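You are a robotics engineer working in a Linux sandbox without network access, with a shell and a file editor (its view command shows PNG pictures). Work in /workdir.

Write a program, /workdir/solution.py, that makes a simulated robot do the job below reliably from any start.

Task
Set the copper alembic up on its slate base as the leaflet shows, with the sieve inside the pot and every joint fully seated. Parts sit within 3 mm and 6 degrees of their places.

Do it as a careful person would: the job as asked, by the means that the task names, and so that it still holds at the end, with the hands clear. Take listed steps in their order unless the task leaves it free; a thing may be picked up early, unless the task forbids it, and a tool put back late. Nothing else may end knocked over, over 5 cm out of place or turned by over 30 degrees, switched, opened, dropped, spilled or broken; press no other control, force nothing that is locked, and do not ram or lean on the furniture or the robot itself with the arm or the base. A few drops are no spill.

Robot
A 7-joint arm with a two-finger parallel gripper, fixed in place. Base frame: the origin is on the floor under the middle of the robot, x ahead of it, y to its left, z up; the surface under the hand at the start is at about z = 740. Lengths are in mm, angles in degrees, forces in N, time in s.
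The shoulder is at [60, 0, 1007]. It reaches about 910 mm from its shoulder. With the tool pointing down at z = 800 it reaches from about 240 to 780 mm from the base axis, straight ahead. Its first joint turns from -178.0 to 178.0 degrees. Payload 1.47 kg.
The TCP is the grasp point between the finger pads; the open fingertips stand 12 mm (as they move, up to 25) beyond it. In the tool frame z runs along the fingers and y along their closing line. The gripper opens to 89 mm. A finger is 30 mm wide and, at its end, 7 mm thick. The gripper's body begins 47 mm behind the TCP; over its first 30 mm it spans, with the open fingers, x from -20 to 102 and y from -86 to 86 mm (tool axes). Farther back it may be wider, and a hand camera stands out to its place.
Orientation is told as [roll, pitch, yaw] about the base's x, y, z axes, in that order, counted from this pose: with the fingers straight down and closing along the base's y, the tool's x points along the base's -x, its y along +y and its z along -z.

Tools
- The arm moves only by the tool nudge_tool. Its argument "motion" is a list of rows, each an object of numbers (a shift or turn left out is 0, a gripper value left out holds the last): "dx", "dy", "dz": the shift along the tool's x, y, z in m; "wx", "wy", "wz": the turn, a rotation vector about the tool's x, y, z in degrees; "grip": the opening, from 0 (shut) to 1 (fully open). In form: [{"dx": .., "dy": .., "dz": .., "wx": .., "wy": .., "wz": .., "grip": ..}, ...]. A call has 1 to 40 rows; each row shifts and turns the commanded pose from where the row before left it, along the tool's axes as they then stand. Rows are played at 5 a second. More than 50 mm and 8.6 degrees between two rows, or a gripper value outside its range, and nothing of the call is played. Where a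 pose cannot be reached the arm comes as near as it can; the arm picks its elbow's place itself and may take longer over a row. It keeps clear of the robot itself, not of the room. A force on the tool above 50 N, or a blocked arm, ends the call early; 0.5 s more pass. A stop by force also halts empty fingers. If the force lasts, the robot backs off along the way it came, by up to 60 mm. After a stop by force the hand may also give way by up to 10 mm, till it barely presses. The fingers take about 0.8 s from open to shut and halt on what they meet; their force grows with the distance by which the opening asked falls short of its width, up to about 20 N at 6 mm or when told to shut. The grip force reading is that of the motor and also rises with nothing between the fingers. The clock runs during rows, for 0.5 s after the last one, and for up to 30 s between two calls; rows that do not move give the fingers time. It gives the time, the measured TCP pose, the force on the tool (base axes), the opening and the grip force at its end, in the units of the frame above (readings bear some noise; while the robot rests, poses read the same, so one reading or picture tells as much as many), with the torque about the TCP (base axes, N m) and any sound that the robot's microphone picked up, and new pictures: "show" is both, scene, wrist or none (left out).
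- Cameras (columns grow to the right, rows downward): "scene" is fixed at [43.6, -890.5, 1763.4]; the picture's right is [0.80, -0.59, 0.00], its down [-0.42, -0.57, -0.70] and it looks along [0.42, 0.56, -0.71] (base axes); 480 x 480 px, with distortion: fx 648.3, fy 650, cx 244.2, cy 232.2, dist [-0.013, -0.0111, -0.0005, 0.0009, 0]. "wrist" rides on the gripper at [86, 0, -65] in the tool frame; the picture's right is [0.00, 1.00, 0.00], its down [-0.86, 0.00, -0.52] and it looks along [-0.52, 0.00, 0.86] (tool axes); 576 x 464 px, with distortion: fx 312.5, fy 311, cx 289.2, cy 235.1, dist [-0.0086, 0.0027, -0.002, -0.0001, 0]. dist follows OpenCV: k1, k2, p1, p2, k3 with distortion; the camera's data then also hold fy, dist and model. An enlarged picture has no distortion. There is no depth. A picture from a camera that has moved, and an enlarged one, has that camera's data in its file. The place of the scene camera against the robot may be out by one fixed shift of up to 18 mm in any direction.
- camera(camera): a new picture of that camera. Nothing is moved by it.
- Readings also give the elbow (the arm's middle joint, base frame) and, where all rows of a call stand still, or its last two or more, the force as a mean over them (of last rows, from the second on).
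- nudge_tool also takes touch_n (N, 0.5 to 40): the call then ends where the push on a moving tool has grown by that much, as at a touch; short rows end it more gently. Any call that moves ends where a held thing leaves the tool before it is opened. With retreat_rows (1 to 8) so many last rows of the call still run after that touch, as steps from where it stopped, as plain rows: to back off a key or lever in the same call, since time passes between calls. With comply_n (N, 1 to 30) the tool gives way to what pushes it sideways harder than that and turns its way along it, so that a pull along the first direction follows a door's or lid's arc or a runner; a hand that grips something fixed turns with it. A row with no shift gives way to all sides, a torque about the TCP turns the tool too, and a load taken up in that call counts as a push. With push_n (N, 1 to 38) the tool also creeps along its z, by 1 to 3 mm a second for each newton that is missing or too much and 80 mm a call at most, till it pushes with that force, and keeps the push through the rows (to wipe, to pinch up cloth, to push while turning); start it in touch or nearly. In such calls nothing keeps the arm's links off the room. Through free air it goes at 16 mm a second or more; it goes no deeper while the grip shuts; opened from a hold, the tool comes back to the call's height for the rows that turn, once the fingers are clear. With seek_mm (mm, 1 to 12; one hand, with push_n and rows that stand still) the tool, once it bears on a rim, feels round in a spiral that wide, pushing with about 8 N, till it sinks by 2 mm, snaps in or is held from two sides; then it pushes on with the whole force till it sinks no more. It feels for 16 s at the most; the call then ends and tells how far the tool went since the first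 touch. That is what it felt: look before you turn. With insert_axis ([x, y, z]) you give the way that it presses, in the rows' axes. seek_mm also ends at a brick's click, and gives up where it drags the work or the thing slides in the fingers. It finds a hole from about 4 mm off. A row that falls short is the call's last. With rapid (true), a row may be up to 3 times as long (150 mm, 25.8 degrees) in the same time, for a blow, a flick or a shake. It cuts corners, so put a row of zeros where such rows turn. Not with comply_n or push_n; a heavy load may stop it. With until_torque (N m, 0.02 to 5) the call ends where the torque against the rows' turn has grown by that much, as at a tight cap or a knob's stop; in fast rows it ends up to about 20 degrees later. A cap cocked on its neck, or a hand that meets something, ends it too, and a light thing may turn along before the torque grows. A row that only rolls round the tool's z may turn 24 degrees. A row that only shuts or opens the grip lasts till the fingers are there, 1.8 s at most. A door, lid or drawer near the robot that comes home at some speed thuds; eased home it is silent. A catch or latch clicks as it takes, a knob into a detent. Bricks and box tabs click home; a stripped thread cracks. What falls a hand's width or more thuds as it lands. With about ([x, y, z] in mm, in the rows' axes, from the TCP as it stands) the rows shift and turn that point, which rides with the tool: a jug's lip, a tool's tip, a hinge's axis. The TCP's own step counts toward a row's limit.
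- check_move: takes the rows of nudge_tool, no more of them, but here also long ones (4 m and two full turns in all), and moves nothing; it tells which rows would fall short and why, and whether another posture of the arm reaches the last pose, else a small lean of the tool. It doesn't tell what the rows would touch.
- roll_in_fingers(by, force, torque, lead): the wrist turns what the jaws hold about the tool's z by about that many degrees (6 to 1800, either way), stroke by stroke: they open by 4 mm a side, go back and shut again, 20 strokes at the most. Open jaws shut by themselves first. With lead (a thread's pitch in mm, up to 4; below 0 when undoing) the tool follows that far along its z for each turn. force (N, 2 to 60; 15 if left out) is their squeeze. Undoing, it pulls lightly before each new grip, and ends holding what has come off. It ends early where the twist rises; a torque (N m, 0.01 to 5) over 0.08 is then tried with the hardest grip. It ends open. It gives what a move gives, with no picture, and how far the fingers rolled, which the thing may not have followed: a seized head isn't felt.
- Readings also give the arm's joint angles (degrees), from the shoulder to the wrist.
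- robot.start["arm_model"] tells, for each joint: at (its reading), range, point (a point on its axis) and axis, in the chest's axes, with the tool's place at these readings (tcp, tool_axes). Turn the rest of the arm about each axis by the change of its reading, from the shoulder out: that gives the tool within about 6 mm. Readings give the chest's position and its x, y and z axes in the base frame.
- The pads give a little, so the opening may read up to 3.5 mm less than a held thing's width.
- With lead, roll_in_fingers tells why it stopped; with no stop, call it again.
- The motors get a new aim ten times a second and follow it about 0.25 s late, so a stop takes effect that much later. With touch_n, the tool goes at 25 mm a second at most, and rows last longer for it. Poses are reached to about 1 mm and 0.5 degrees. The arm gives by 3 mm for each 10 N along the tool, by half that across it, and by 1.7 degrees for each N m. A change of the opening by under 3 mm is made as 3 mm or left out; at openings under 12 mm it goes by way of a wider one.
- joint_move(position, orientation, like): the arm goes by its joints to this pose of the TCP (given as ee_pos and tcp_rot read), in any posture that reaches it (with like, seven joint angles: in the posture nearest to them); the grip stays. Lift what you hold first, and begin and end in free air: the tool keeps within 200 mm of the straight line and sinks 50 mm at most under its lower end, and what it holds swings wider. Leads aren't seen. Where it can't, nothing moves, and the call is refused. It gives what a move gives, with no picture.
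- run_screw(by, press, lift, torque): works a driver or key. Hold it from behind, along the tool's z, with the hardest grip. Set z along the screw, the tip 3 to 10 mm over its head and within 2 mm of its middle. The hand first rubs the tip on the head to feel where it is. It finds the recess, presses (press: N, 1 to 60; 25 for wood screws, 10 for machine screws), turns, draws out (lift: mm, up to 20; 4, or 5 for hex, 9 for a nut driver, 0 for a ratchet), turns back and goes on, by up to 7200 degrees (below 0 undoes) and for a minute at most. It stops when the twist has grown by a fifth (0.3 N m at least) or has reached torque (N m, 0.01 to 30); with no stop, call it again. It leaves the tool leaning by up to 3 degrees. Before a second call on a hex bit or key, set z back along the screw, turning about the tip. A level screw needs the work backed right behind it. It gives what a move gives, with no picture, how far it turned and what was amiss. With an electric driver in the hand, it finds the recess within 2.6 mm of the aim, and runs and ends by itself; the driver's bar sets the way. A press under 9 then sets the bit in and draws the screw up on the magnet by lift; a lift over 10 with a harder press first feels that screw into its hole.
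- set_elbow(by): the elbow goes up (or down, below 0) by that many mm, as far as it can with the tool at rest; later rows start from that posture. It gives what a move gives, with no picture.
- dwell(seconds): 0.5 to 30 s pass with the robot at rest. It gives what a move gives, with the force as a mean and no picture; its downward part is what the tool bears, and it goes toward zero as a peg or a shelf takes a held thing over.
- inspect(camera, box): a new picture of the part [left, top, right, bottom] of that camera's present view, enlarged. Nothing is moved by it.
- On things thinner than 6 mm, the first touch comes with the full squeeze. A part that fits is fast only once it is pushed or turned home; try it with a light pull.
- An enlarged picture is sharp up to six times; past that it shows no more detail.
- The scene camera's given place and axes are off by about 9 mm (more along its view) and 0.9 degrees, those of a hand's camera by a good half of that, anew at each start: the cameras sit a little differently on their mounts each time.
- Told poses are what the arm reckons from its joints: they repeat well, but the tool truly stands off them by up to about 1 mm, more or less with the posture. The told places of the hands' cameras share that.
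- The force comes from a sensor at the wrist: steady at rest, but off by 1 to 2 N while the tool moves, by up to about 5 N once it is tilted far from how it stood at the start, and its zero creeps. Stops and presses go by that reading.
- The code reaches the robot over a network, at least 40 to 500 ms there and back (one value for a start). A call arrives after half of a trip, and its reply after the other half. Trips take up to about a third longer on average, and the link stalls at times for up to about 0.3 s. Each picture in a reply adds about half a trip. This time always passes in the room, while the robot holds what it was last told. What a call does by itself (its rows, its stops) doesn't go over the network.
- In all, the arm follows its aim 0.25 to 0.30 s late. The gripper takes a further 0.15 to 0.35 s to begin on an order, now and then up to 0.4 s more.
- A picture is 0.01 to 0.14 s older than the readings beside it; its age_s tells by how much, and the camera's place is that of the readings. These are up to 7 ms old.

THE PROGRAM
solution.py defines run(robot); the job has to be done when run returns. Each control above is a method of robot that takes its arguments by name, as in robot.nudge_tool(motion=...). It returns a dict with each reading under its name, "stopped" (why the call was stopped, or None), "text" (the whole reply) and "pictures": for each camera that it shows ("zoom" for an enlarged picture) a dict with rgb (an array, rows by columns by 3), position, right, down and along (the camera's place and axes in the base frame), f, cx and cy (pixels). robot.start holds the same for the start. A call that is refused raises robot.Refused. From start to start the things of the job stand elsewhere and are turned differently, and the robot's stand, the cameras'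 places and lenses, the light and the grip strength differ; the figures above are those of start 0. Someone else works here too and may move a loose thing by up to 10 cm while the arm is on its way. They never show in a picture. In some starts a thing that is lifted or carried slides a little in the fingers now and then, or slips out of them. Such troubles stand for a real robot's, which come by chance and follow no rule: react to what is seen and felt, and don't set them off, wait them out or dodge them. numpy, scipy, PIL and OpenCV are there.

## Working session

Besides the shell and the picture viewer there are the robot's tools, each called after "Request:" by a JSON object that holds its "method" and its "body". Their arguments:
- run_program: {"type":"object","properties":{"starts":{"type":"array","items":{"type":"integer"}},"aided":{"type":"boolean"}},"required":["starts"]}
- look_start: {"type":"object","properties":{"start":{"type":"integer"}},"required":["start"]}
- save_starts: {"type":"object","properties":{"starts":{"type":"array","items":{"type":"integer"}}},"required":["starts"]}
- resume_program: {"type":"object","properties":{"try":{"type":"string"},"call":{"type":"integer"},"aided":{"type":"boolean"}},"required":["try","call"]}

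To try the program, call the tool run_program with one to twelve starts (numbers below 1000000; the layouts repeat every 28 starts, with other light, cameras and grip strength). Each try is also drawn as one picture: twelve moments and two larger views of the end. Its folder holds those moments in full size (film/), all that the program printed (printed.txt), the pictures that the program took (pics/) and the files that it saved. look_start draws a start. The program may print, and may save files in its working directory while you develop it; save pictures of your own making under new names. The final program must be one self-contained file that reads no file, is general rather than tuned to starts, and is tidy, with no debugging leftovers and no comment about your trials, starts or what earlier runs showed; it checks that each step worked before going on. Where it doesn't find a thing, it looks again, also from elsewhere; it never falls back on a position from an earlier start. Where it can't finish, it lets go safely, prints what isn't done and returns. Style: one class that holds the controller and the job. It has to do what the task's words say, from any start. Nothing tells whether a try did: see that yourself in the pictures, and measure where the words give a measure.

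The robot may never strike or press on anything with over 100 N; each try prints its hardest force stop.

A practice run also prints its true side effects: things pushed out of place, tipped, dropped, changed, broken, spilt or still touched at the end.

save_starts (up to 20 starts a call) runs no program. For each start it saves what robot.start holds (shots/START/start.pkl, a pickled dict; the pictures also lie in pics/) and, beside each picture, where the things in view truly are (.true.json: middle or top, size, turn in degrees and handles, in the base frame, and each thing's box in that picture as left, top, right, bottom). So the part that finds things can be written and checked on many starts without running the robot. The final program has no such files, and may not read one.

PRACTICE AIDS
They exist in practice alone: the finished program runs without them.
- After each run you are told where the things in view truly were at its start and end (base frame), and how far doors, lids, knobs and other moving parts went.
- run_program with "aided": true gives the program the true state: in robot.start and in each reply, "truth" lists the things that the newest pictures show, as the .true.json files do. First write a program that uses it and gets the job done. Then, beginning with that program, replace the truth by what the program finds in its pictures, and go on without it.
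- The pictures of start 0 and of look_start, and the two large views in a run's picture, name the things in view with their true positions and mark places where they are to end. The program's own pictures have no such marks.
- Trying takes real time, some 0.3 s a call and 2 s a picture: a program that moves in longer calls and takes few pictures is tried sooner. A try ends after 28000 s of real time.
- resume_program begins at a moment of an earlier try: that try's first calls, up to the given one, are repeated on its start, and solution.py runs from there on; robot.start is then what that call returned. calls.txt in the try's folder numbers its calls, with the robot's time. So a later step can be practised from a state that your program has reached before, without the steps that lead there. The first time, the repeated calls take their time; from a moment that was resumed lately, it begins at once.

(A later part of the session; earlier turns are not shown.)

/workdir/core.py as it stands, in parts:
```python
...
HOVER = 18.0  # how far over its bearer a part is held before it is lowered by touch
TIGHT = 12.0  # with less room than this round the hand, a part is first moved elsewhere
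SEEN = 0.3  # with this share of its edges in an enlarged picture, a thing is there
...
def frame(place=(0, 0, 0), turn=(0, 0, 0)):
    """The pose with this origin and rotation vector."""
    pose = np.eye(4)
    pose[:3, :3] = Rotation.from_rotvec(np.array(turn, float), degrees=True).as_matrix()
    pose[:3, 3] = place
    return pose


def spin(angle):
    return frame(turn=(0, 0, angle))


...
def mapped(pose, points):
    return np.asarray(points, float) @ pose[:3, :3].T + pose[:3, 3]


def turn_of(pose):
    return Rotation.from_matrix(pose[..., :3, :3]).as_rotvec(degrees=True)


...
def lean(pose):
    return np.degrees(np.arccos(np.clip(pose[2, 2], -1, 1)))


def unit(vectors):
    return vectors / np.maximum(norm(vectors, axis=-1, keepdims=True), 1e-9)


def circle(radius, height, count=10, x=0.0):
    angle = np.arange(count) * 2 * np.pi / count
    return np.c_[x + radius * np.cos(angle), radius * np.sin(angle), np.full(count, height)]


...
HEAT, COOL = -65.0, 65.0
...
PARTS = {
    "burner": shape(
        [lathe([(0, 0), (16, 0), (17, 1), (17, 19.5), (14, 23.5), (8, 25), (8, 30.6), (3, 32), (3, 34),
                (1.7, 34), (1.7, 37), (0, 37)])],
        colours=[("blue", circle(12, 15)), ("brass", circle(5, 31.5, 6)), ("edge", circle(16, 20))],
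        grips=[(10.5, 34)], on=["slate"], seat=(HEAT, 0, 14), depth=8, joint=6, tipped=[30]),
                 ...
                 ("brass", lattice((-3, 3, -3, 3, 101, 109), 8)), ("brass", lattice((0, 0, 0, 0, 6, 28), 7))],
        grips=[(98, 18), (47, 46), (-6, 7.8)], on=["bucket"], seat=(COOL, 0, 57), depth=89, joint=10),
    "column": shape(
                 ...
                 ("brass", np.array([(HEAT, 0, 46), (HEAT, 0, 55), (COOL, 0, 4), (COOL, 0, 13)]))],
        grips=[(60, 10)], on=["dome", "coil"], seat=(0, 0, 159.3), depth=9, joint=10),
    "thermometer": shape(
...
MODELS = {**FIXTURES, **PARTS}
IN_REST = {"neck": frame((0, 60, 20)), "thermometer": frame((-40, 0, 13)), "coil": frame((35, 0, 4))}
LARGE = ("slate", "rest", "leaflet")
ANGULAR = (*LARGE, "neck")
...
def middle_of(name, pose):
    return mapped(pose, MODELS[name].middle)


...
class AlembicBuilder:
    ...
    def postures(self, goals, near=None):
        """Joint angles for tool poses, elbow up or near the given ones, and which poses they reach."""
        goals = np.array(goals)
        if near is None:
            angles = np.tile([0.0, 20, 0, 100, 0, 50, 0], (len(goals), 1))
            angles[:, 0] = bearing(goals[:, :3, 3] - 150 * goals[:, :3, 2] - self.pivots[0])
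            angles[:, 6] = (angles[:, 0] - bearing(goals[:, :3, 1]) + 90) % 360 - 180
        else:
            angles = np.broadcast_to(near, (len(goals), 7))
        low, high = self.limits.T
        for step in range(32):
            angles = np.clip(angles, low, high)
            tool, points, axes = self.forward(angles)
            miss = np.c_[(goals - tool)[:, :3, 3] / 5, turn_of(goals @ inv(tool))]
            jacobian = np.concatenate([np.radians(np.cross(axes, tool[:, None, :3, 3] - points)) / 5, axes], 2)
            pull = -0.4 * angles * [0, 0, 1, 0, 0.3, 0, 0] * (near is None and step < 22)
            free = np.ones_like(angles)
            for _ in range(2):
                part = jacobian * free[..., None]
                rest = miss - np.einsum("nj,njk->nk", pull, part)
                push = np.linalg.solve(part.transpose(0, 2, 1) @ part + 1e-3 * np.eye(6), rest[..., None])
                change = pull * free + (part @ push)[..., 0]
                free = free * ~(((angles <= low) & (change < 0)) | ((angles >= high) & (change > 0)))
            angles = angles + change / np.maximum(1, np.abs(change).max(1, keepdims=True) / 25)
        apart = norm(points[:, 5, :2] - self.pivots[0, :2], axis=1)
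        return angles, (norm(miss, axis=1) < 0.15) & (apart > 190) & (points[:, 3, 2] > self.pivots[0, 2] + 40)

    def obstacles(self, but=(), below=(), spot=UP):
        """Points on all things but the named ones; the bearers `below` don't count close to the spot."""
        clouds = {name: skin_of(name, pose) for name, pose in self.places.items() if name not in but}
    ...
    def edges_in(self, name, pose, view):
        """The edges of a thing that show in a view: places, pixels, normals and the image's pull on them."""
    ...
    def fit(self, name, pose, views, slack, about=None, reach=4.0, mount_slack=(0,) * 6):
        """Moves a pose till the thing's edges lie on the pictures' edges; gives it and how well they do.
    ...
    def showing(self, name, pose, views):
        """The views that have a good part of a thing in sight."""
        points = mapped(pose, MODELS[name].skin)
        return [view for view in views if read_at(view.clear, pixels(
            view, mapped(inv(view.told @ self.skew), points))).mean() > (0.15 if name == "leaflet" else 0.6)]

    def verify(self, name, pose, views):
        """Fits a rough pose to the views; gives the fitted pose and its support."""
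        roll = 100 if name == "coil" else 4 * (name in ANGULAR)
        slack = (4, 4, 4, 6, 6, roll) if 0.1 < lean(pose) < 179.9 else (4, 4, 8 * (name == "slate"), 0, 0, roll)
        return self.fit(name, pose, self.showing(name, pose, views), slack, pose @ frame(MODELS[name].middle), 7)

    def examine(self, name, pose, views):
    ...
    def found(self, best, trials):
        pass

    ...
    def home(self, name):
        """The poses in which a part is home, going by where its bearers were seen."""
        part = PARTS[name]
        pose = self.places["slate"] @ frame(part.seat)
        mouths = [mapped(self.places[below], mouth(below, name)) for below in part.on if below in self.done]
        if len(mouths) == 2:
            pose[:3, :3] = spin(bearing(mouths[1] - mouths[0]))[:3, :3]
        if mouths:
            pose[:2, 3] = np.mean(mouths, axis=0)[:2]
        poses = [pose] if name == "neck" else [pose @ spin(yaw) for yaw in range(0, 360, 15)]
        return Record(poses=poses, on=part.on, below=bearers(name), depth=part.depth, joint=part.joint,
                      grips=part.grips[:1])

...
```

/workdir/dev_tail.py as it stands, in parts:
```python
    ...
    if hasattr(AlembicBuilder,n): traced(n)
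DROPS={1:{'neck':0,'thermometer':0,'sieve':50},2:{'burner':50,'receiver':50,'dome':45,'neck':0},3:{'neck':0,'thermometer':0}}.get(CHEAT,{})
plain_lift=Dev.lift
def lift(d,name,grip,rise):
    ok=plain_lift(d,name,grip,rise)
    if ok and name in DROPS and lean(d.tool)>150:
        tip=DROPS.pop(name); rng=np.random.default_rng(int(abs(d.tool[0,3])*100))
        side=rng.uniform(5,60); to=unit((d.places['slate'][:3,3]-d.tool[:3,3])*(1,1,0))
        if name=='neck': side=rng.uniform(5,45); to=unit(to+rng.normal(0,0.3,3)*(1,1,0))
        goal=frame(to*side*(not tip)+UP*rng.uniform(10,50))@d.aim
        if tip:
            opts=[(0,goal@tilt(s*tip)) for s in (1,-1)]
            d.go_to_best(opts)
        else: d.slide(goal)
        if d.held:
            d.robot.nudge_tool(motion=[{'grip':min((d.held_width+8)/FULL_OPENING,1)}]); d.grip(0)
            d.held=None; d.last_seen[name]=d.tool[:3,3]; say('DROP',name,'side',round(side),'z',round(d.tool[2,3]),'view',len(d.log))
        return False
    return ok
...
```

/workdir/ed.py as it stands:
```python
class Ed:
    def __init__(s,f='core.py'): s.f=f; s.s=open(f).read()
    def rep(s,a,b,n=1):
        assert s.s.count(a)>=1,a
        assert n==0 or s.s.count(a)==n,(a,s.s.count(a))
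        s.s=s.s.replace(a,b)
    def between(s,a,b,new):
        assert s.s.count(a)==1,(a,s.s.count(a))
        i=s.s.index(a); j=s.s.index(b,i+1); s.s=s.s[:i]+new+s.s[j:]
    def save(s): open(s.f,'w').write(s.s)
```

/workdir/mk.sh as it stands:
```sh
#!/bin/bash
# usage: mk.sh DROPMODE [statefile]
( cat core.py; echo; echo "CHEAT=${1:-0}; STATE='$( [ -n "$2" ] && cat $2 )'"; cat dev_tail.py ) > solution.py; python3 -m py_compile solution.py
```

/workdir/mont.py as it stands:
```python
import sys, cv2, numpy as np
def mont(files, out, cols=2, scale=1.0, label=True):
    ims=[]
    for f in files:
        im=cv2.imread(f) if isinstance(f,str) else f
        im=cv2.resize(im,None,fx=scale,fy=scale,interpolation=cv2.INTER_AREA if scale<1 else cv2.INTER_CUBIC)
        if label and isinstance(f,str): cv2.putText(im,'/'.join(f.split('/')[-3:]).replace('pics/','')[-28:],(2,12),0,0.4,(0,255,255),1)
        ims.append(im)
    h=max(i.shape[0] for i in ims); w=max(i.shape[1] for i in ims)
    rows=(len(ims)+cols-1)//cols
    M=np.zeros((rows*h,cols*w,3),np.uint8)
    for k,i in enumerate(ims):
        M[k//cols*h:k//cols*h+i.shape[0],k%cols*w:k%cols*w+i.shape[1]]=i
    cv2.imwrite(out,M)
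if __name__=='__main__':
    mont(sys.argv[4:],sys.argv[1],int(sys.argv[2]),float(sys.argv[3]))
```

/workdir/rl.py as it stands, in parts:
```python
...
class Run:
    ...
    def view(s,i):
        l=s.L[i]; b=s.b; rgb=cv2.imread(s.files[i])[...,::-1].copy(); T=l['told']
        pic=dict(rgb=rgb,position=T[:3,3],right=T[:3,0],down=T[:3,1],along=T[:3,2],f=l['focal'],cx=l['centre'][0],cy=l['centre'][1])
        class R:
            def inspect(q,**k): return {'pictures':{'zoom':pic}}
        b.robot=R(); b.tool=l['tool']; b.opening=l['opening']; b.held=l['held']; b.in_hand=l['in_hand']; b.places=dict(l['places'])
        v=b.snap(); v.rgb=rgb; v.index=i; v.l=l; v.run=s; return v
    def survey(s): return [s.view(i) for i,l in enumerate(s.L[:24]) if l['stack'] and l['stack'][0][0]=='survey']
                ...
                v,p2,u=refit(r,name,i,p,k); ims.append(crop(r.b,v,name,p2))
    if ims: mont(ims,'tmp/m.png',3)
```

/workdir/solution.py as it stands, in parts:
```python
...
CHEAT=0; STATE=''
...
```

```bash
cd /workdir && grep -n "coil" runs/024_start56/dbg.txt | sed -n 1,30p | cut -c1-170; cat > t34.py <<'E'
import sys
from rl import *
r=Run('runs/'+sys.argv[1]); b=r.b; n=sys.argv[2]
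ims=[]
for i in map(int,sys.argv[3:]):
    v=r.view(i); l=v.l
    p=l['tool']@l['in_hand'] if l['held']==n else l['places'][n]
    im=v.rgb[...,::-1].copy(); _,e,_,_=b.edges_in(n,p,v)
    for x in e: cv2.circle(im,tuple(np.round(x*8).astype(int)),7,(0,255,0),-1,cv2.LINE_AA,3)
    ims.append(im)
mont(ims,'tmp/m.png',3)
E
python3 t34.py 024_start56 coil 102 103 104 105 106 107
```

```text
28:   found coil m0.25 x0.20 e2 lean91/90 
176:> install coil call 392 t 861
177:  < plan coil w18 lean1 set90 r57 c10 q[-48.0, 31.0, -0.0, 108.0, -0.0, 40.0, -1.0] w88.8
178:  > take coil call 395 t 870
180:       fit coil [102] u0.39 d [-0.2, -0.2, 0.0] [-0.0, -0.0, -0.2] err [-1.2, 1.9, 1.3] tilt 91.1/89
181:       fit coil [103] u0.36 d [-0.3, 0.2, -1.5] [0.2, 0.2, 0.1] err [-1.5, 2.1, -0.1] tilt 90.8/89
182:       fit coil [104] u0.36 d [-0.1, 0.0, -1.0] [0.6, 0.6, 0.1] err [-1.3, 2.0, 0.3] tilt 90.2/89
184:  < take coil True w17.2
185:  > put coil call 412 t 908
230:  < put coil False w17.2
231:  > recover coil call 479 t 1149
233:      > put coil call 479 t 1149
240:             fit coil [120] u0.40 d [1.7, 1.0, 0.0] [-0.0, -0.0, -0.3] err [-7.4, 0.1, -0.0] tilt 90.0/89
241:      < put coil True w88.8
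254:        doubt coil -> m0.36 c0.73 lean89 err [-0.7, 0.4, 0.2] tilt 88.6/89
255:       found coil m0.36 x0.30 e1 lean89/89 
257:< install coil None w88.8
258:> install coil call 533 t 1291
259:  < plan coil w18 lean1 set90 r59 c9 q[19.0, 9.0, 0.0, 142.0, 1.0, 31.0, 19.0] w88.8
260:  > take coil call 536 t 1299
261:       fit coil [132] u0.36 d [-0.1, -0.5, 0.0] [-0.0, -0.0, -0.2] err [-0.8, -0.0, 0.2] tilt 88.6/89
263:       fit coil [133] u0.37 d [1.6, 0.1, 1.0] [0.0, 0.8, 0.1] err [0.8, 0.1, 1.2] tilt 87.9/89
264:       fit coil [134] u0.38 d [-1.8, -0.3, -1.8] [-0.2, -0.1, 0.3] err [-2.6, -0.3, -1.6] tilt 88.7/89
266:  < take coil True w17.2
267:  > put coil call 551 t 1332
276:         fit coil [138] u0.59 d [0.1, -1.0, 0.0] [0.0, 0.0, 0.0] err [0.5, -0.7, 0.0] tilt 0.0/0
277:  < put coil True w88.8
278:< install coil None w88.8
325:         fit coil [164] u0.54 d [-0.3, 1.1, 0.0] [0.0, 0.0, 0.0] err [0.2, 0.4, 0.0] tilt 0.0/0
```

View /workdir/tmp/m.png

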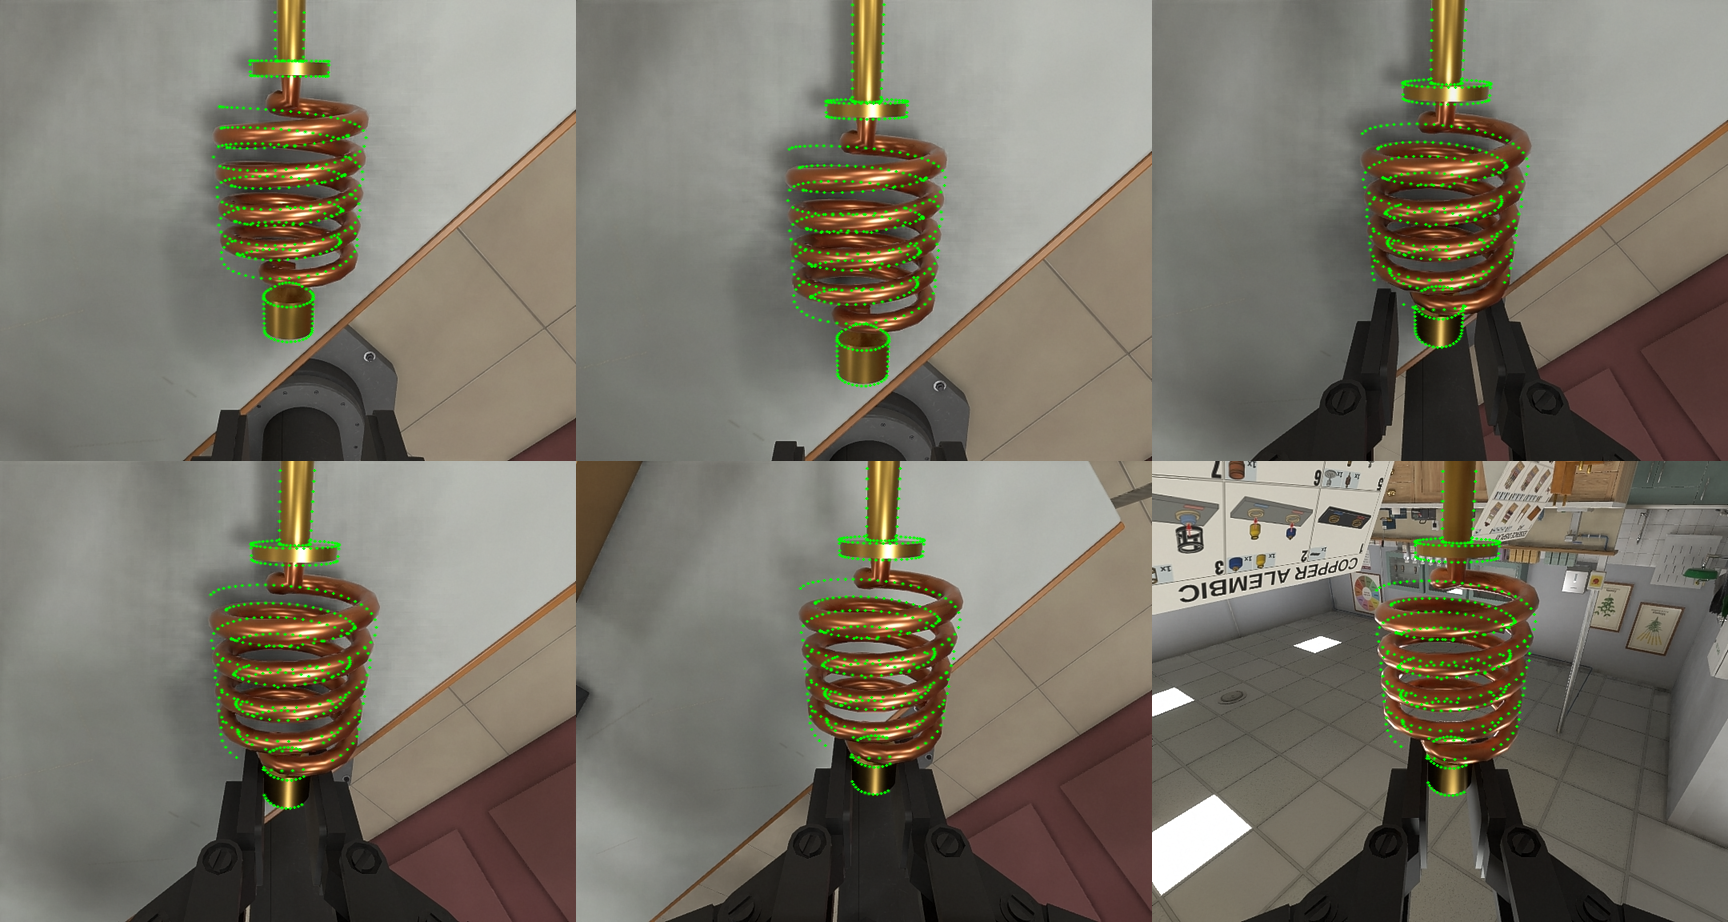

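```bash
cd /workdir && cat > tmp/e1.py <<'E'
from ed import Ed
e=Ed()
e.rep('''        roll = 100 if name == "coil" else 4 * (name in ANGULAR)
        slack = (4, 4, 4, 6, 6, roll) if 0.1 < lean(pose) < 179.9 else (4, 4, 8 * (name == "slate"), 0, 0, roll)
        return self.fit(name, pose, self.showing(name, pose, views), slack, pose @ frame(MODELS[name].middle), 7)
''','''        roll = 60 if name == "coil" else 4 * (name in ANGULAR)
        slack = (4, 4, 4, 6, 6, roll) if 0.1 < lean(pose) < 179.9 else (4, 4, 8 * (name == "slate"), 0, 0, roll)
        views, about = self.showing(name, pose, views), pose @ frame(MODELS[name].middle)
        starts = [pose @ spin(turn) for turn in ((0, 90, 180, 270) if name == "coil" else (0,))]
        return max((self.fit(name, start, views, slack, about, 7) for start in starts), key=lambda found: found[1])
''')
e.rep('''        apart = norm(points[:, 5, :2] - self.pivots[0, :2], axis=1)
        return angles, (norm(miss, axis=1) < 0.15) & (apart > 190) & (points[:, 3, 2] > self.pivots[0, 2] + 40)
''','''        apart = norm(points[:, 5, :2] - self.pivots[0, :2], axis=1)
        aside = np.abs(angles[:, 1] * np.sin(np.radians(angles[:, 2])))
        elbow_up = (points[:, 3, 2] > self.pivots[0, 2] + 40) & (aside < 47)
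        return angles, (norm(miss, axis=1) < 0.15) & (apart > 190) & elbow_up
''')
e.rep('''        """The poses in which a part is home, going by where its bearers were seen."""''',
'''        """The poses in which a part is home: on its bearers as seen, with the joints' play used to stay plumb."""''')
e.rep('''            pose[:2, 3] = np.mean(mouths, axis=0)[:2]
''','''            offset = np.mean(mouths, axis=0)[:2] - pose[:2, 3]
            pose[:2, 3] += offset - unit(offset) * min(0.6 * norm(offset), PLAY)
''')
e.rep('''TIGHT = 12.0''','''PLAY = 0.9  # how far a part may sit off the middle of its bearer
TIGHT = 12.0''')
e.rep('seat=(COOL, 0, 57), depth=89, joint=10','seat=(COOL, 0, 57), depth=89, joint=20')
e.rep('seat=(0, 0, 159.3)','seat=(0, 0, 158.6)')
e.rep('"neck": frame((0, 60, 20))','"neck": frame((0, 60, 20.4))')
e.save()
E
PYTHONPATH=. python3 tmp/e1.py && cat > t38.py <<'E'
import sys,time
from rl import *
for d in sys.argv[1:]:
    r=Run(d); b=r.b; V=r.survey()
    i=[i for i,l in enumerate(r.L) if l['stack'][-1:]==[('sharpen','coil')]][0]
    v=r.view(i); p=v.l['places']['coil']; t=v.l['truth']['coil']['centre']; b.held=None; o=[]
    places=dict(v.l['places']); first=r.L[V[-1].index+1]['places']
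    def sh(p):
        b.places=places; q,u=b.fit('coil',p,[v],(3,3,0,0,0,3*(lean(p)>20)),frame(middle_of('coil',p)),4.5); return f"u{u:.2f} e{norm(mapped(q,(0,0,56))-t):.1f}"
    o.append(sh(p))
    for roll in (0,45):
        b.places=first; t0=time.time(); q,u=b.verify('coil',p@spin(roll),V); o.append(f'| {u:.2f} roll {turn_of(inv(p)@q)[2]:.0f} {time.time()-t0:.1f}s '+sh(q))
    print(d[-7:],*o,flush=True)
E
export OMP_NUM_THREADS=1; python3 t38.py runs/024_start4* > tmp/a.txt & python3 t38.py runs/024_start5* runs/024_start6*; wait; cat tmp/a.txt
```

```text
start51 u0.52 e1.6 | 0.47 roll 0 3.3s u0.52 e1.6 | 0.47 roll -1 3.1s u0.51 e1.6
start54 u0.48 e1.7 | 0.43 roll -4 2.3s u0.47 e1.6 | 0.43 roll -2 2.2s u0.47 e1.6
start55 u0.44 e1.7 | 0.44 roll -3 4.1s u0.44 e1.7 | 0.44 roll -1 4.2s u0.43 e1.7
start56 u0.39 e2.6 | 0.42 roll 164 3.3s u0.46 e2.4 | 0.42 roll 166 3.3s u0.46 e2.4
start58 u0.47 e1.4 | 0.40 roll -3 2.8s u0.46 e1.3 | 0.40 roll -1 2.8s u0.47 e1.3
start59 u0.46 e1.8 | 0.39 roll 1 3.1s u0.46 e1.8 | 0.39 roll -0 3.2s u0.46 e1.7
start62 u0.38 e2.1 | 0.39 roll -1 2.8s u0.39 e2.1 | 0.39 roll -3 2.7s u0.41 e2.1
start42 u0.50 e1.2 | 0.45 roll 6 2.3s u0.50 e1.3 | 0.45 roll -2 2.3s u0.49 e1.1
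start44 u0.42 e2.2 | 0.43 roll -4 3.0s u0.42 e2.1 | 0.43 roll -1 3.0s u0.41 e2.1
start46 u0.55 e0.3 | 0.44 roll 19 3.2s u0.57 e0.3 | 0.44 roll 16 3.1s u0.55 e0.3
start47 u0.50 e1.9 | 0.46 roll -4 3.2s u0.53 e1.6 | 0.45 roll -5 3.0s u0.52 e1.7
start48 u0.44 e1.3 | 0.41 roll -3 3.7s u0.45 e1.3 | 0.41 roll 5 3.9s u0.44 e1.4
```

```bash
cd /workdir && python3 - <<'E'
s=open('dev_tail.py').read()
s=s.replace("3:{'neck':0,'thermometer':0}}.get(CHEAT,{})","3:{'neck':0,'thermometer':0},4:{n:0 for n in PARTS}}.get(CHEAT,{})")
s=s.replace("""        side=rng.uniform(5,60);""","""        if CHEAT==4 and rng.random()>(0.6 if name=='neck' else 0.33): return ok
        side=rng.uniform(5,60);""")
s=s.replace("UP*rng.uniform(10,50))","UP*rng.uniform(10,90 if CHEAT==4 else 50))")
open('dev_tail.py','w').write(s)
E
./mk.sh 4
```

```text
(no output)
```

Request:
{"method": "run_program", "body": {"starts": [57,60,61,63,64,66,69,71,74,76,82,83], "aided": true}}

```text
start 57: the program ran to its end; ended at 2650 s after 1152 calls; force stops 0; side effects: none; picture: runs/025_start57/film.png
truly, at the start (base frame, mm): spirit burner middle [336.0, 598.0, 758.0], turned 142.0 degrees; glass receiver middle [541.0, 145.0, 760.0], turned -153.0 degrees; black stove middle [554.0, 463.0, 766.0], turned 22.0 degrees; brass stand middle [200.0, 557.0, 773.0], turned -135.0 degrees; copper pot middle [274.0, 384.0, 774.0], turned 129.0 degrees; plant sieve middle [383.0, 460.0, 756.0], turned -90.0 degrees; copper column middle [376.0, 286.0, 763.0], turned 75.0 degrees; onion dome middle [312.0, 506.0, 769.0], turned 57.0 degrees; cooling bucket middle [594.0, 67.0, 776.0], turned 121.0 degrees; cooling coil middle [699.0, 82.0, 763.0], turned 41.0 degrees; swan neck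 middle [746.0, 195.0, 803.0], turned -45.0 degrees; dial thermometer middle [841.0, 224.0, 757.0], turned 14.0 degrees; slate alembic base middle [530.0, 332.0, 751.0], turned -45.0 degrees; blue capped bottle middle [103.0, 561.0, 777.0], turned -45.0 degrees; pink capped bottle middle [148.0, 607.0, 777.0], turned -45.0 degrees
truly, at the end (base frame, mm): glass receiver middle [576.0, 287.0, 774.0], turned -138.0 degrees; black stove middle [484.0, 379.0, 780.0], turned 22.0 degrees; brass stand middle [576.0, 286.0, 787.0], turned -176.0 degrees; copper pot middle [483.0, 378.0, 833.0], turned 111.0 degrees; copper column middle [484.0, 379.0, 880.0], turned 75.0 degrees; onion dome middle [484.0, 378.0, 922.0], turned 51.0 degrees; cooling bucket middle [576.0, 286.0, 849.0], turned 151.0 degrees; cooling coil middle [576.0, 286.0, 853.0], turned 74.0 degrees; swan neck middle [530.0, 332.0, 941.0], turned -45.0 degrees; dial thermometer middle [485.0, 378.0, 982.0], turned 10.0 degrees; slate alembic base middle [530.0, 332.0, 751.0], turned -45.0 degrees; alembic leaflet middle [707.0, 608.0, 873.0], turned -31.0 degrees
The alembic is set up.

start 60: the program ran to its end; ended at 4760 s after 2089 calls; force stops 0; side effects: none; picture: runs/025_start60/film.png
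truly, at the start (base frame, mm): spirit burner middle [656.0, 286.0, 758.0], turned -147.0 degrees; glass receiver middle [370.0, -242.0, 760.0], turned -74.0 degrees; black stove middle [633.0, -97.0, 766.0], turned 147.0 degrees; brass stand middle [491.0, 273.0, 773.0], turned -117.0 degrees; copper pot middle [501.0, 126.0, 774.0], turned -85.0 degrees; plant sieve middle [390.0, -85.0, 756.0], turned 101.0 degrees; copper column middle [380.0, 143.0, 763.0], turned -4.0 degrees; onion dome middle [385.0, 61.0, 769.0], turned 174.0 degrees; cooling bucket middle [389.0, -363.0, 776.0], turned -141.0 degrees; cooling coil middle [650.0, -315.0, 763.0], turned 9.0 degrees; swan neck middle [565.0, -340.0, 803.0], turned -90.0 degrees; dial thermometer middle [395.0, -179.0, 757.0], turned 44.0 degrees; pink capped bottle middle [434.0, 374.0, 777.0], turned -90.0 degrees; blue capped bottle middle [370.0, 374.0, 777.0], turned -90.0 degrees; coffee bean jar middle [515.0, 400.0, 760.0], turned -90.0 degrees; black capped bottle middle [434.0, 437.0, 777.0], turned -90.0 degrees
truly, at the end (base frame, mm): spirit burner middle [510.0, -25.0, 772.0], turned 180.0 degrees; glass receiver middle [510.0, -155.0, 774.0], turned -57.0 degrees; black stove middle [510.0, -25.0, 780.0], turned 147.0 degrees; brass stand middle [510.0, -154.0, 787.0], turned -164.0 degrees; copper pot middle [510.0, -25.0, 833.0], turned -100.0 degrees; plant sieve middle [447.0, -60.0, 757.0], turned 147.0 degrees; copper column middle [380.0, 143.0, 763.0], turned -4.0 degrees; onion dome middle [385.0, 61.0, 769.0], turned 174.0 degrees; cooling bucket middle [510.0, -155.0, 849.0], turned -111.0 degrees; cooling coil middle [613.0, -359.0, 763.0], turned 4.0 degrees; swan neck middle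 [565.0, -340.0, 803.0], turned -90.0 degrees; dial thermometer middle [395.0, -179.0, 757.0], turned 44.0 degrees; slate alembic base middle [510.0, -90.0, 751.0], turned -90.0 degrees; alembic leaflet middle [827.0, -152.0, 873.0], turned -91.0 degrees
Not set up: sieve, coil, column, dome, neck, thermometer

start 61: the program ran to its end; ended at 1889 s after 877 calls; force stops 0; side effects: al stove on the floor; picture: runs/025_start61/film.png
truly, at the start (base frame, mm): spirit burner middle [177.0, 535.0, 758.0], turned 23.0 degrees; glass receiver middle [536.0, 100.0, 760.0], turned -43.0 degrees; black stove middle [393.0, 283.0, 766.0], turned -52.0 degrees; brass stand middle [375.0, 479.0, 773.0], turned 176.0 degrees; copper pot middle [269.0, 425.0, 774.0], turned 122.0 degrees; plant sieve middle [511.0, 502.0, 756.0], turned -166.0 degrees; copper column middle [449.0, 553.0, 763.0], turned 64.0 degrees; onion dome middle [335.0, 614.0, 769.0], turned 5.0 degrees; cooling bucket middle [453.0, 205.0, 776.0], turned -137.0 degrees; cooling coil middle [593.0, 128.0, 763.0], turned -136.0 degrees; swan neck middle [746.0, 194.0, 803.0], turned -45.0 degrees; dial thermometer middle [607.0, 15.0, 757.0], turned -167.0 degrees; blue capped bottle middle [103.0, 561.0, 777.0], turned -45.0 degrees; orange capped bottle middle [59.0, 606.0, 777.0], turned -45.0 degrees; white capped bottle middle [14.0, 651.0, 777.0], turned -45.0 degrees; pink capped bottle middle [148.0, 607.0, 777.0], turned -45.0 degrees
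truly, at the end (base frame, mm): spirit burner middle [484.0, 379.0, 772.0], turned 67.0 degrees; glass receiver middle [577.0, 287.0, 774.0], turned -28.0 degrees; black stove middle [243.0, 161.0, 26.0], turned -74.0 degrees; brass stand middle [577.0, 287.0, 787.0], turned 123.0 degrees; copper pot middle [269.0, 425.0, 774.0], turned 122.0 degrees; plant sieve middle [511.0, 502.0, 756.0], turned -166.0 degrees; copper column middle [449.0, 553.0, 763.0], turned 64.0 degrees; onion dome middle [335.0, 614.0, 769.0], turned 5.0 degrees; cooling bucket middle [453.0, 205.0, 776.0], turned -137.0 degrees; cooling coil middle [593.0, 128.0, 763.0], turned -136.0 degrees; swan neck middle [746.0, 194.0, 803.0], turned -45.0 degrees; dial thermometer middle [607.0, 15.0, 757.0], turned -167.0 degrees; slate alembic base middle [530.0, 332.0, 751.0], turned -45.0 degrees; alembic leaflet middle [820.0, 486.0, 873.0], turned -62.0 degrees; pink capped bottle middle [148.0, 607.0, 777.0], turned -45.0 degrees; coffee bean jar middle [187.0, 682.0, 760.0], turned -45.0 degrees
Not set up: stove, pot, bucket, sieve, coil, column, dome, neck, thermometer

start 63: the program ran to its end; ended at 1633 s after 851 calls; force stops 0; side effects: none; picture: runs/025_start63/film.png
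truly, at the start (base frame, mm): spirit burner middle [54.0, 527.0, 758.0], turned -30.0 degrees; glass receiver middle [391.0, 232.0, 760.0], turned 111.0 degrees; black stove middle [142.0, 484.0, 766.0], turned 138.0 degrees; brass stand middle [453.0, 512.0, 773.0], turned 15.0 degrees; copper pot middle [198.0, 712.0, 774.0], turned -13.0 degrees; plant sieve middle [254.0, 378.0, 756.0], turned -52.0 degrees; copper column middle [103.0, 594.0, 763.0], turned 99.0 degrees; onion dome middle [240.0, 580.0, 769.0], turned 67.0 degrees; cooling bucket middle [698.0, 419.0, 776.0], turned -64.0 degrees; cooling coil middle [588.0, 200.0, 800.0], turned -45.0 degrees; swan neck middle [605.0, 265.0, 803.0], turned -45.0 degrees; dial thermometer middle [411.0, 154.0, 757.0], turned 4.0 degrees; blue capped bottle middle [-38.0, 632.0, 777.0], turned -45.0 degrees; pink capped bottle middle [7.0, 677.0, 777.0], turned -45.0 degrees; slate alembic base middle [389.0, 403.0, 751.0], turned -45.0 degrees; coffee bean jar middle [46.0, 753.0, 760.0], turned -45.0 degrees
truly, at the end (base frame, mm): glass receiver middle [435.0, 357.0, 774.0], turned 114.0 degrees; black stove middle [343.0, 449.0, 780.0], turned -17.0 degrees; brass stand middle [435.0, 358.0, 787.0], turned 20.0 degrees; copper column middle [103.0, 594.0, 763.0], turned 99.0 degrees; cooling bucket middle [740.0, 477.0, 770.0], turned 174.0 degrees; cooling coil middle [588.0, 200.0, 800.0], turned -45.0 degrees; swan neck middle [605.0, 265.0, 803.0], turned -45.0 degrees; dial thermometer middle [411.0, 154.0, 757.0], turned 4.0 degrees; alembic leaflet middle [533.0, 695.0, 873.0], turned -44.0 degrees; slate alembic base middle [389.0, 403.0, 751.0], turned -45.0 degrees
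Not set up: bucket, sieve, coil, column, dome, neck, thermometer

start 64: the program ran to its end; ended at 1956 s after 965 calls; force stops 0; side effects: none; picture: runs/025_start64/film.png
truly, at the start (base frame, mm): spirit burner middle [265.0, 323.0, 758.0], turned 168.0 degrees; glass receiver middle [523.0, 114.0, 760.0], turned 69.0 degrees; black stove middle [127.0, 444.0, 766.0], turned 129.0 degrees; brass stand middle [188.0, 714.0, 773.0], turned -160.0 degrees; copper pot middle [216.0, 502.0, 774.0], turned -114.0 degrees; plant sieve middle [538.0, 460.0, 756.0], turned -123.0 degrees; copper column middle [294.0, 610.0, 763.0], turned 15.0 degrees; onion dome middle [449.0, 559.0, 769.0], turned 152.0 degrees; cooling bucket middle [392.0, 180.0, 776.0], turned 107.0 degrees; cooling coil middle [657.0, 322.0, 763.0], turned -178.0 degrees; swan neck middle [640.0, 230.0, 803.0], turned -45.0 degrees; dial thermometer middle [727.0, 217.0, 757.0], turned 22.0 degrees; pink capped bottle middle [42.0, 642.0, 777.0], turned -45.0 degrees; blue capped bottle middle [-3.0, 597.0, 777.0], turned -45.0 degrees; coffee bean jar middle [81.0, 718.0, 760.0], turned -45.0 degrees; slate alembic base middle [424.0, 368.0, 751.0], turned -45.0 degrees
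truly, at the end (base frame, mm): spirit burner middle [378.0, 414.0, 772.0], turned 168.0 degrees; glass receiver middle [470.0, 322.0, 774.0], turned 67.0 degrees; black stove middle [378.0, 414.0, 780.0], turned 99.0 degrees; brass stand middle [471.0, 322.0, 787.0], turned 155.0 degrees; copper pot middle [378.0, 414.0, 833.0], turned -144.0 degrees; copper column middle [378.0, 414.0, 880.0], turned 0.0 degrees; onion dome middle [378.0, 414.0, 922.0], turned 146.0 degrees; cooling bucket middle [471.0, 323.0, 849.0], turned 122.0 degrees; cooling coil middle [470.0, 323.0, 853.0], turned -153.0 degrees; swan neck middle [155.0, 458.0, 749.0], turned 151.0 degrees; dial thermometer middle [727.0, 217.0, 757.0], turned 22.0 degrees; blue capped bottle middle [-3.0, 597.0, 777.0], turned -45.0 degrees; pink capped bottle middle [42.0, 642.0, 777.0], turned -45.0 degrees; orange capped bottle middle [-48.0, 641.0, 777.0], turned -45.0 degrees; coffee bean jar middle [81.0, 718.0, 760.0], turned -45.0 degrees; white capped bottle middle [-92.0, 686.0, 777.0], turned -45.0 degrees
Not set up: neck, thermometer

start 66: the program ran to its end; ended at 1724 s after 715 calls; force stops 0; side effects: none; picture: runs/025_start66/film.png
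truly, at the start (base frame, mm): spirit burner middle [292.0, 619.0, 758.0], turned -36.0 degrees; glass receiver middle [574.0, 129.0, 760.0], turned 143.0 degrees; black stove middle [401.0, 291.0, 766.0], turned 110.0 degrees; brass stand middle [221.0, 666.0, 773.0], turned -141.0 degrees; copper pot middle [312.0, 765.0, 774.0], turned -60.0 degrees; plant sieve middle [579.0, 39.0, 756.0], turned -2.0 degrees; copper column middle [278.0, 527.0, 763.0], turned 92.0 degrees; onion dome middle [417.0, 575.0, 769.0], turned 170.0 degrees; cooling bucket middle [510.0, 164.0, 776.0], turned 114.0 degrees; cooling coil middle [619.0, 54.0, 763.0], turned -25.0 degrees; swan neck middle [711.0, 230.0, 803.0], turned -45.0 degrees; dial thermometer middle [576.0, 433.0, 757.0], turned -153.0 degrees; blue capped bottle middle [68.0, 597.0, 777.0], turned -45.0 degrees; pink capped bottle middle [113.0, 642.0, 777.0], turned -45.0 degrees; orange capped bottle middle [23.0, 641.0, 777.0], turned -45.0 degrees; black capped bottle middle [68.0, 687.0, 777.0], turned -45.0 degrees
truly, at the end (base frame, mm): spirit burner middle [449.0, 414.0, 772.0], turned -61.0 degrees; glass receiver middle [541.0, 334.0, 777.0], turned -139.0 degrees; black stove middle [401.0, 291.0, 766.0], turned 110.0 degrees; brass stand middle [221.0, 666.0, 773.0], turned -141.0 degrees; copper pot middle [312.0, 765.0, 774.0], turned -60.0 degrees; plant sieve middle [579.0, 39.0, 756.0], turned -2.0 degrees; copper column middle [278.0, 527.0, 763.0], turned 92.0 degrees; onion dome middle [417.0, 575.0, 769.0], turned 170.0 degrees; cooling bucket middle [510.0, 164.0, 776.0], turned 114.0 degrees; cooling coil middle [619.0, 54.0, 763.0], turned -25.0 degrees; swan neck middle [711.0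, 230.0, 803.0], turned -45.0 degrees; dial thermometer middle [576.0, 433.0, 757.0], turned -153.0 degrees; orange capped bottle middle [23.0, 641.0, 777.0], turned -45.0 degrees; blue capped bottle middle [68.0, 597.0, 777.0], turned -45.0 degrees; white capped bottle middle [-21.0, 686.0, 777.0], turned -45.0 degrees; black capped bottle middle [68.0, 687.0, 777.0], turned -45.0 degrees
Not set up: receiver, stove, stand, pot, bucket, sieve, coil, column, dome, neck, thermometer

start 69: the program ran to its end; ended at 2442 s after 1128 calls; force stops 0; side effects: none; picture: runs/025_start69/film.png
truly, at the start (base frame, mm): spirit burner middle [267.0, 580.0, 758.0], turned 105.0 degrees; glass receiver middle [506.0, 96.0, 760.0], turned -105.0 degrees; black stove middle [247.0, 346.0, 766.0], turned -22.0 degrees; brass stand middle [190.0, 550.0, 773.0], turned 118.0 degrees; copper pot middle [159.0, 403.0, 774.0], turned 131.0 degrees; plant sieve middle [591.0, 348.0, 756.0], turned 62.0 degrees; copper column middle [200.0, 735.0, 763.0], turned 96.0 degrees; onion dome middle [386.0, 632.0, 769.0], turned -174.0 degrees; cooling bucket middle [683.0, 302.0, 776.0], turned -148.0 degrees; cooling coil middle [503.0, 212.0, 763.0], turned -18.0 degrees; swan neck middle [640.0, 230.0, 803.0], turned -45.0 degrees; dial thermometer middle [415.0, 187.0, 757.0], turned 136.0 degrees; slate alembic base middle [424.0, 368.0, 751.0], turned -45.0 degrees
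truly, at the end (base frame, mm): spirit burner middle [379.0, 414.0, 772.0], turned 80.0 degrees; glass receiver middle [470.0, 322.0, 774.0], turned -76.0 degrees; black stove middle [378.0, 414.0, 780.0], turned -37.0 degrees; brass stand middle [470.0, 322.0, 787.0], turned 74.0 degrees; copper pot middle [378.0, 415.0, 833.0], turned 101.0 degrees; copper column middle [379.0, 415.0, 880.0], turned 27.0 degrees; onion dome middle [379.0, 415.0, 922.0], turned 171.0 degrees; cooling bucket middle [470.0, 323.0, 849.0], turned -106.0 degrees; cooling coil middle [469.0, 323.0, 853.0], turned -148.0 degrees; swan neck middle [619.0, 355.0, 749.0], turned 43.0 degrees; dial thermometer middle [415.0, 187.0, 757.0], turned 136.0 degrees; alembic leaflet middle [686.0, 532.0, 873.0], turned -45.0 degrees; slate alembic base middle [424.0, 368.0, 751.0], turned -45.0 degrees
Not set up: neck, thermometer

start 71: the program ran to its end; ended at 2733 s after 1290 calls; force stops 0; side effects: al coil on the floor; picture: runs/025_start71/film.png
truly, at the start (base frame, mm): spirit burner middle [43.0, 505.0, 758.0], turned -46.0 degrees; glass receiver middle [693.0, 350.0, 760.0], turned -51.0 degrees; black stove middle [140.0, 441.0, 766.0], turned -129.0 degrees; brass stand middle [159.0, 764.0, 773.0], turned 99.0 degrees; copper pot middle [160.0, 581.0, 774.0], turned -111.0 degrees; plant sieve middle [428.0, 159.0, 756.0], turned 37.0 degrees; copper column middle [224.0, 505.0, 763.0], turned 119.0 degrees; onion dome middle [318.0, 615.0, 769.0], turned -61.0 degrees; cooling bucket middle [503.0, 102.0, 776.0], turned 144.0 degrees; cooling coil middle [290.0, 326.0, 763.0], turned -127.0 degrees; swan neck middle [605.0, 265.0, 803.0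], turned -45.0 degrees; dial thermometer middle [525.0, 442.0, 757.0], turned -5.0 degrees; blue capped bottle middle [-38.0, 632.0, 777.0], turned -45.0 degrees; pink capped bottle middle [7.0, 677.0, 777.0], turned -45.0 degrees; orange capped bottle middle [-83.0, 677.0, 777.0], turned -45.0 degrees; black capped bottle middle [-38.0, 722.0, 777.0], turned -45.0 degrees
truly, at the end (base frame, mm): spirit burner middle [343.0, 449.0, 772.0], turned -68.0 degrees; glass receiver middle [435.0, 358.0, 774.0], turned 23.0 degrees; black stove middle [343.0, 449.0, 780.0], turned -160.0 degrees; brass stand middle [435.0, 357.0, 787.0], turned 55.0 degrees; copper pot middle [343.0, 450.0, 833.0], turned -139.0 degrees; copper column middle [224.0, 505.0, 763.0], turned 119.0 degrees; cooling bucket middle [435.0, 357.0, 849.0], turned 174.0 degrees; swan neck middle [605.0, 265.0, 803.0], turned -45.0 degrees; dial thermometer middle [525.0, 442.0, 757.0], turned -5.0 degrees; slate alembic base middle [389.0, 403.0, 751.0], turned -45.0 degrees; alembic leaflet middle [568.0, 626.0, 873.0], turned -45.0 degrees
Not set up: coil, column, dome, neck, thermometer

start 74: the program ran to its end; ended at 2533 s after 1162 calls; force stops 0; side effects: al column on the floor; picture: runs/025_start74/film.png
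truly, at the start (base frame, mm): spirit burner middle [283.0, 675.0, 758.0], turned -11.0 degrees; glass receiver middle [518.0, 215.0, 760.0], turned 4.0 degrees; black stove middle [307.0, 546.0, 766.0], turned 151.0 degrees; brass stand middle [271.0, 787.0, 773.0], turned 159.0 degrees; copper pot middle [89.0, 560.0, 774.0], turned 125.0 degrees; plant sieve middle [395.0, 318.0, 756.0], turned 38.0 degrees; copper column middle [295.0, 348.0, 763.0], turned 55.0 degrees; onion dome middle [429.0, 593.0, 769.0], turned -116.0 degrees; cooling bucket middle [763.0, 334.0, 776.0], turned 164.0 degrees; cooling coil middle [659.0, 200.0, 800.0], turned -45.0 degrees; swan neck middle [675.0, 265.0, 803.0], turned -45.0 degrees; dial thermometer middle [573.0, 144.0, 757.0], turned -161.0 degrees; slate alembic base middle [460.0, 403.0, 751.0], turned -45.0 degrees
truly, at the end (base frame, mm): spirit burner middle [413.0, 450.0, 772.0], turned -22.0 degrees; glass receiver middle [506.0, 358.0, 774.0], turned 23.0 degrees; black stove middle [414.0, 450.0, 780.0], turned 136.0 degrees; brass stand middle [506.0, 357.0, 787.0], turned 9.0 degrees; copper pot middle [414.0, 450.0, 833.0], turned 94.0 degrees; plant sieve middle [414.0, 451.0, 868.0], turned 52.0 degrees; onion dome middle [429.0, 593.0, 769.0], turned -116.0 degrees; cooling bucket middle [505.0, 358.0, 849.0], turned -165.0 degrees; cooling coil middle [505.0, 358.0, 853.0], turned -15.0 degrees; swan neck middle [675.0, 265.0, 803.0], turned -45.0 degrees; dial thermometer middle [573.0, 144.0, 757.0], turned -161.0 degrees; slate alembic base middle [460.0, 403.0, 751.0], turned -45.0 degrees; alembic leaflet middle [642.0, 611.0, 873.0], turned -43.0 degrees
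Not set up: column, dome, neck, thermometer

start 76: the program ran to its end; ended at 3842 s after 1559 calls; force stops 0; side effects: none; picture: runs/025_start76/film.png
truly, at the start (base frame, mm): spirit burner middle [270.0, 545.0, 758.0], turned -26.0 degrees; glass receiver middle [530.0, 214.0, 760.0], turned 24.0 degrees; black stove middle [412.0, 350.0, 766.0], turned -85.0 degrees; brass stand middle [388.0, 521.0, 773.0], turned 53.0 degrees; copper pot middle [312.0, 440.0, 774.0], turned -27.0 degrees; plant sieve middle [565.0, 590.0, 756.0], turned 129.0 degrees; copper column middle [344.0, 602.0, 763.0], turned 23.0 degrees; onion dome middle [218.0, 494.0, 769.0], turned 28.0 degrees; cooling bucket middle [721.0, 81.0, 776.0], turned 138.0 degrees; cooling coil middle [609.0, 141.0, 763.0], turned -48.0 degrees; swan neck middle [817.0, 195.0, 803.0], turned -45.0 degrees; dial thermometer middle [740.0, 369.0, 757.0], turned 38.0 degrees; blue capped bottle middle [174.0, 561.0, 777.0], turned -45.0 degrees; orange capped bottle middle [129.0, 606.0, 777.0], turned -45.0 degrees; white capped bottle middle [85.0, 651.0, 777.0], turned -45.0 degrees; pink capped bottle middle [219.0, 607.0, 777.0], turned -45.0 degrees
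truly, at the end (base frame, mm): spirit burner middle [555.0, 379.0, 772.0], turned -56.0 degrees; glass receiver middle [647.0, 287.0, 774.0], turned 23.0 degrees; black stove middle [555.0, 379.0, 780.0], turned -100.0 degrees; brass stand middle [647.0, 286.0, 787.0], turned 87.0 degrees; copper pot middle [555.0, 378.0, 833.0], turned -57.0 degrees; copper column middle [555.0, 378.0, 880.0], turned -53.0 degrees; onion dome middle [555.0, 378.0, 922.0], turned -4.0 degrees; cooling bucket middle [647.0, 286.0, 849.0], turned 146.0 degrees; cooling coil middle [647.0, 286.0, 853.0], turned -17.0 degrees; swan neck middle [601.0, 332.0, 941.0], turned -45.0 degrees; dial thermometer middle [653.0, 396.0, 757.0], turned 24.0 degrees; slate alembic base middle [601.0, 332.0, 751.0], turned -45.0 degrees; alembic leaflet middle [827.0, 543.0, 873.0], turned -46.0 degrees
Not set up: thermometer

start 82: the program ran to its end; ended at 1473 s after 771 calls; force stops 0; side effects: none; picture: runs/025_start82/film.png
truly, at the start (base frame, mm): spirit burner middle [318.0, 615.0, 758.0], turned 59.0 degrees; glass receiver middle [586.0, 196.0, 760.0], turned -26.0 degrees; black stove middle [315.0, 363.0, 766.0], turned 104.0 degrees; brass stand middle [436.0, 456.0, 773.0], turned -13.0 degrees; copper pot middle [566.0, 509.0, 774.0], turned 104.0 degrees; plant sieve middle [595.0, 260.0, 756.0], turned -45.0 degrees; copper column middle [340.0, 535.0, 763.0], turned 159.0 degrees; onion dome middle [598.0, 660.0, 769.0], turned -5.0 degrees; cooling bucket middle [400.0, -59.0, 776.0], turned -118.0 degrees; cooling coil middle [640.0, -26.0, 763.0], turned 157.0 degrees; swan neck middle [515.0, 10.0, 803.0], turned -90.0 degrees; dial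 thermometer middle [328.0, 202.0, 757.0], turned 147.0 degrees; slate alembic base middle [460.0, 260.0, 751.0], turned -90.0 degrees; alembic leaflet middle [762.0, 317.0, 873.0], turned -97.0 degrees
truly, at the end (base frame, mm): spirit burner middle [460.0, 325.0, 772.0], turned 29.0 degrees; glass receiver middle [461.0, 195.0, 774.0], turned -26.0 degrees; black stove middle [460.0, 324.0, 780.0], turned 74.0 degrees; brass stand middle [461.0, 195.0, 787.0], turned -41.0 degrees; copper pot middle [460.0, 325.0, 833.0], turned 89.0 degrees; copper column middle [460.0, 325.0, 880.0], turned 128.0 degrees; onion dome middle [461.0, 325.0, 922.0], turned -126.0 degrees; cooling bucket middle [461.0, 195.0, 849.0], turned -88.0 degrees; cooling coil middle [461.0, 196.0, 853.0], turned 147.0 degrees; swan neck middle [461.0, 260.0, 941.0], turned -90.0 degrees; dial thermometer middle [460.0, 326.0, 982.0], turned 147.0 degrees; slate alembic base middle [460.0, 260.0, 751.0], turned -90.0 degrees; alembic leaflet middle [762.0, 317.0, 873.0], turned -97.0 degrees
The alembic is set up.

start 83: the program ran to its end; ended at 2105 s after 937 calls; force stops 0; side effects: none; picture: runs/025_start83/film.png
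truly, at the start (base frame, mm): spirit burner middle [249.0, 528.0, 758.0], turned -141.0 degrees; glass receiver middle [474.0, 157.0, 760.0], turned -98.0 degrees; black stove middle [415.0, 584.0, 766.0], turned 102.0 degrees; brass stand middle [329.0, 432.0, 773.0], turned -148.0 degrees; copper pot middle [211.0, 384.0, 774.0], turned -69.0 degrees; plant sieve middle [706.0, 293.0, 756.0], turned 12.0 degrees; copper column middle [366.0, 224.0, 763.0], turned -125.0 degrees; onion dome middle [575.0, 395.0, 769.0], turned -19.0 degrees; cooling bucket middle [635.0, -9.0, 776.0], turned -131.0 degrees; cooling coil middle [564.0, 78.0, 763.0], turned -148.0 degrees; swan neck middle [711.0, 159.0, 803.0], turned -45.0 degrees; dial thermometer middle [493.0, 47.0, 757.0], turned 133.0 degrees; slate alembic base middle [495.0, 297.0, 751.0], turned -45.0 degrees
truly, at the end (base frame, mm): spirit burner middle [449.0, 344.0, 772.0], turned -171.0 degrees; glass receiver middle [541.0, 251.0, 774.0], turned -98.0 degrees; black stove middle [449.0, 343.0, 780.0], turned 87.0 degrees; brass stand middle [541.0, 252.0, 787.0], turned -178.0 degrees; copper pot middle [449.0, 344.0, 833.0], turned -99.0 degrees; plant sieve middle [449.0, 344.0, 868.0], turned 27.0 degrees; copper column middle [572.0, 185.0, 773.0], turned -93.0 degrees; onion dome middle [575.0, 395.0, 769.0], turned -19.0 degrees; cooling bucket middle [540.0, 251.0, 849.0], turned -101.0 degrees; cooling coil middle [540.0, 252.0, 853.0], turned -146.0 degrees; swan neck middle [711.0, 159.0, 803.0], turned -45.0 degrees; dial thermometer middle [493.0, 47.0, 757.0], turned 133.0 degrees; slate alembic base middle [495.0, 297.0, 751.0], turned -45.0 degrees; alembic leaflet middle [685.0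, 546.0, 873.0], turned -46.0 degrees
Not set up: column, dome, neck, thermometer
```

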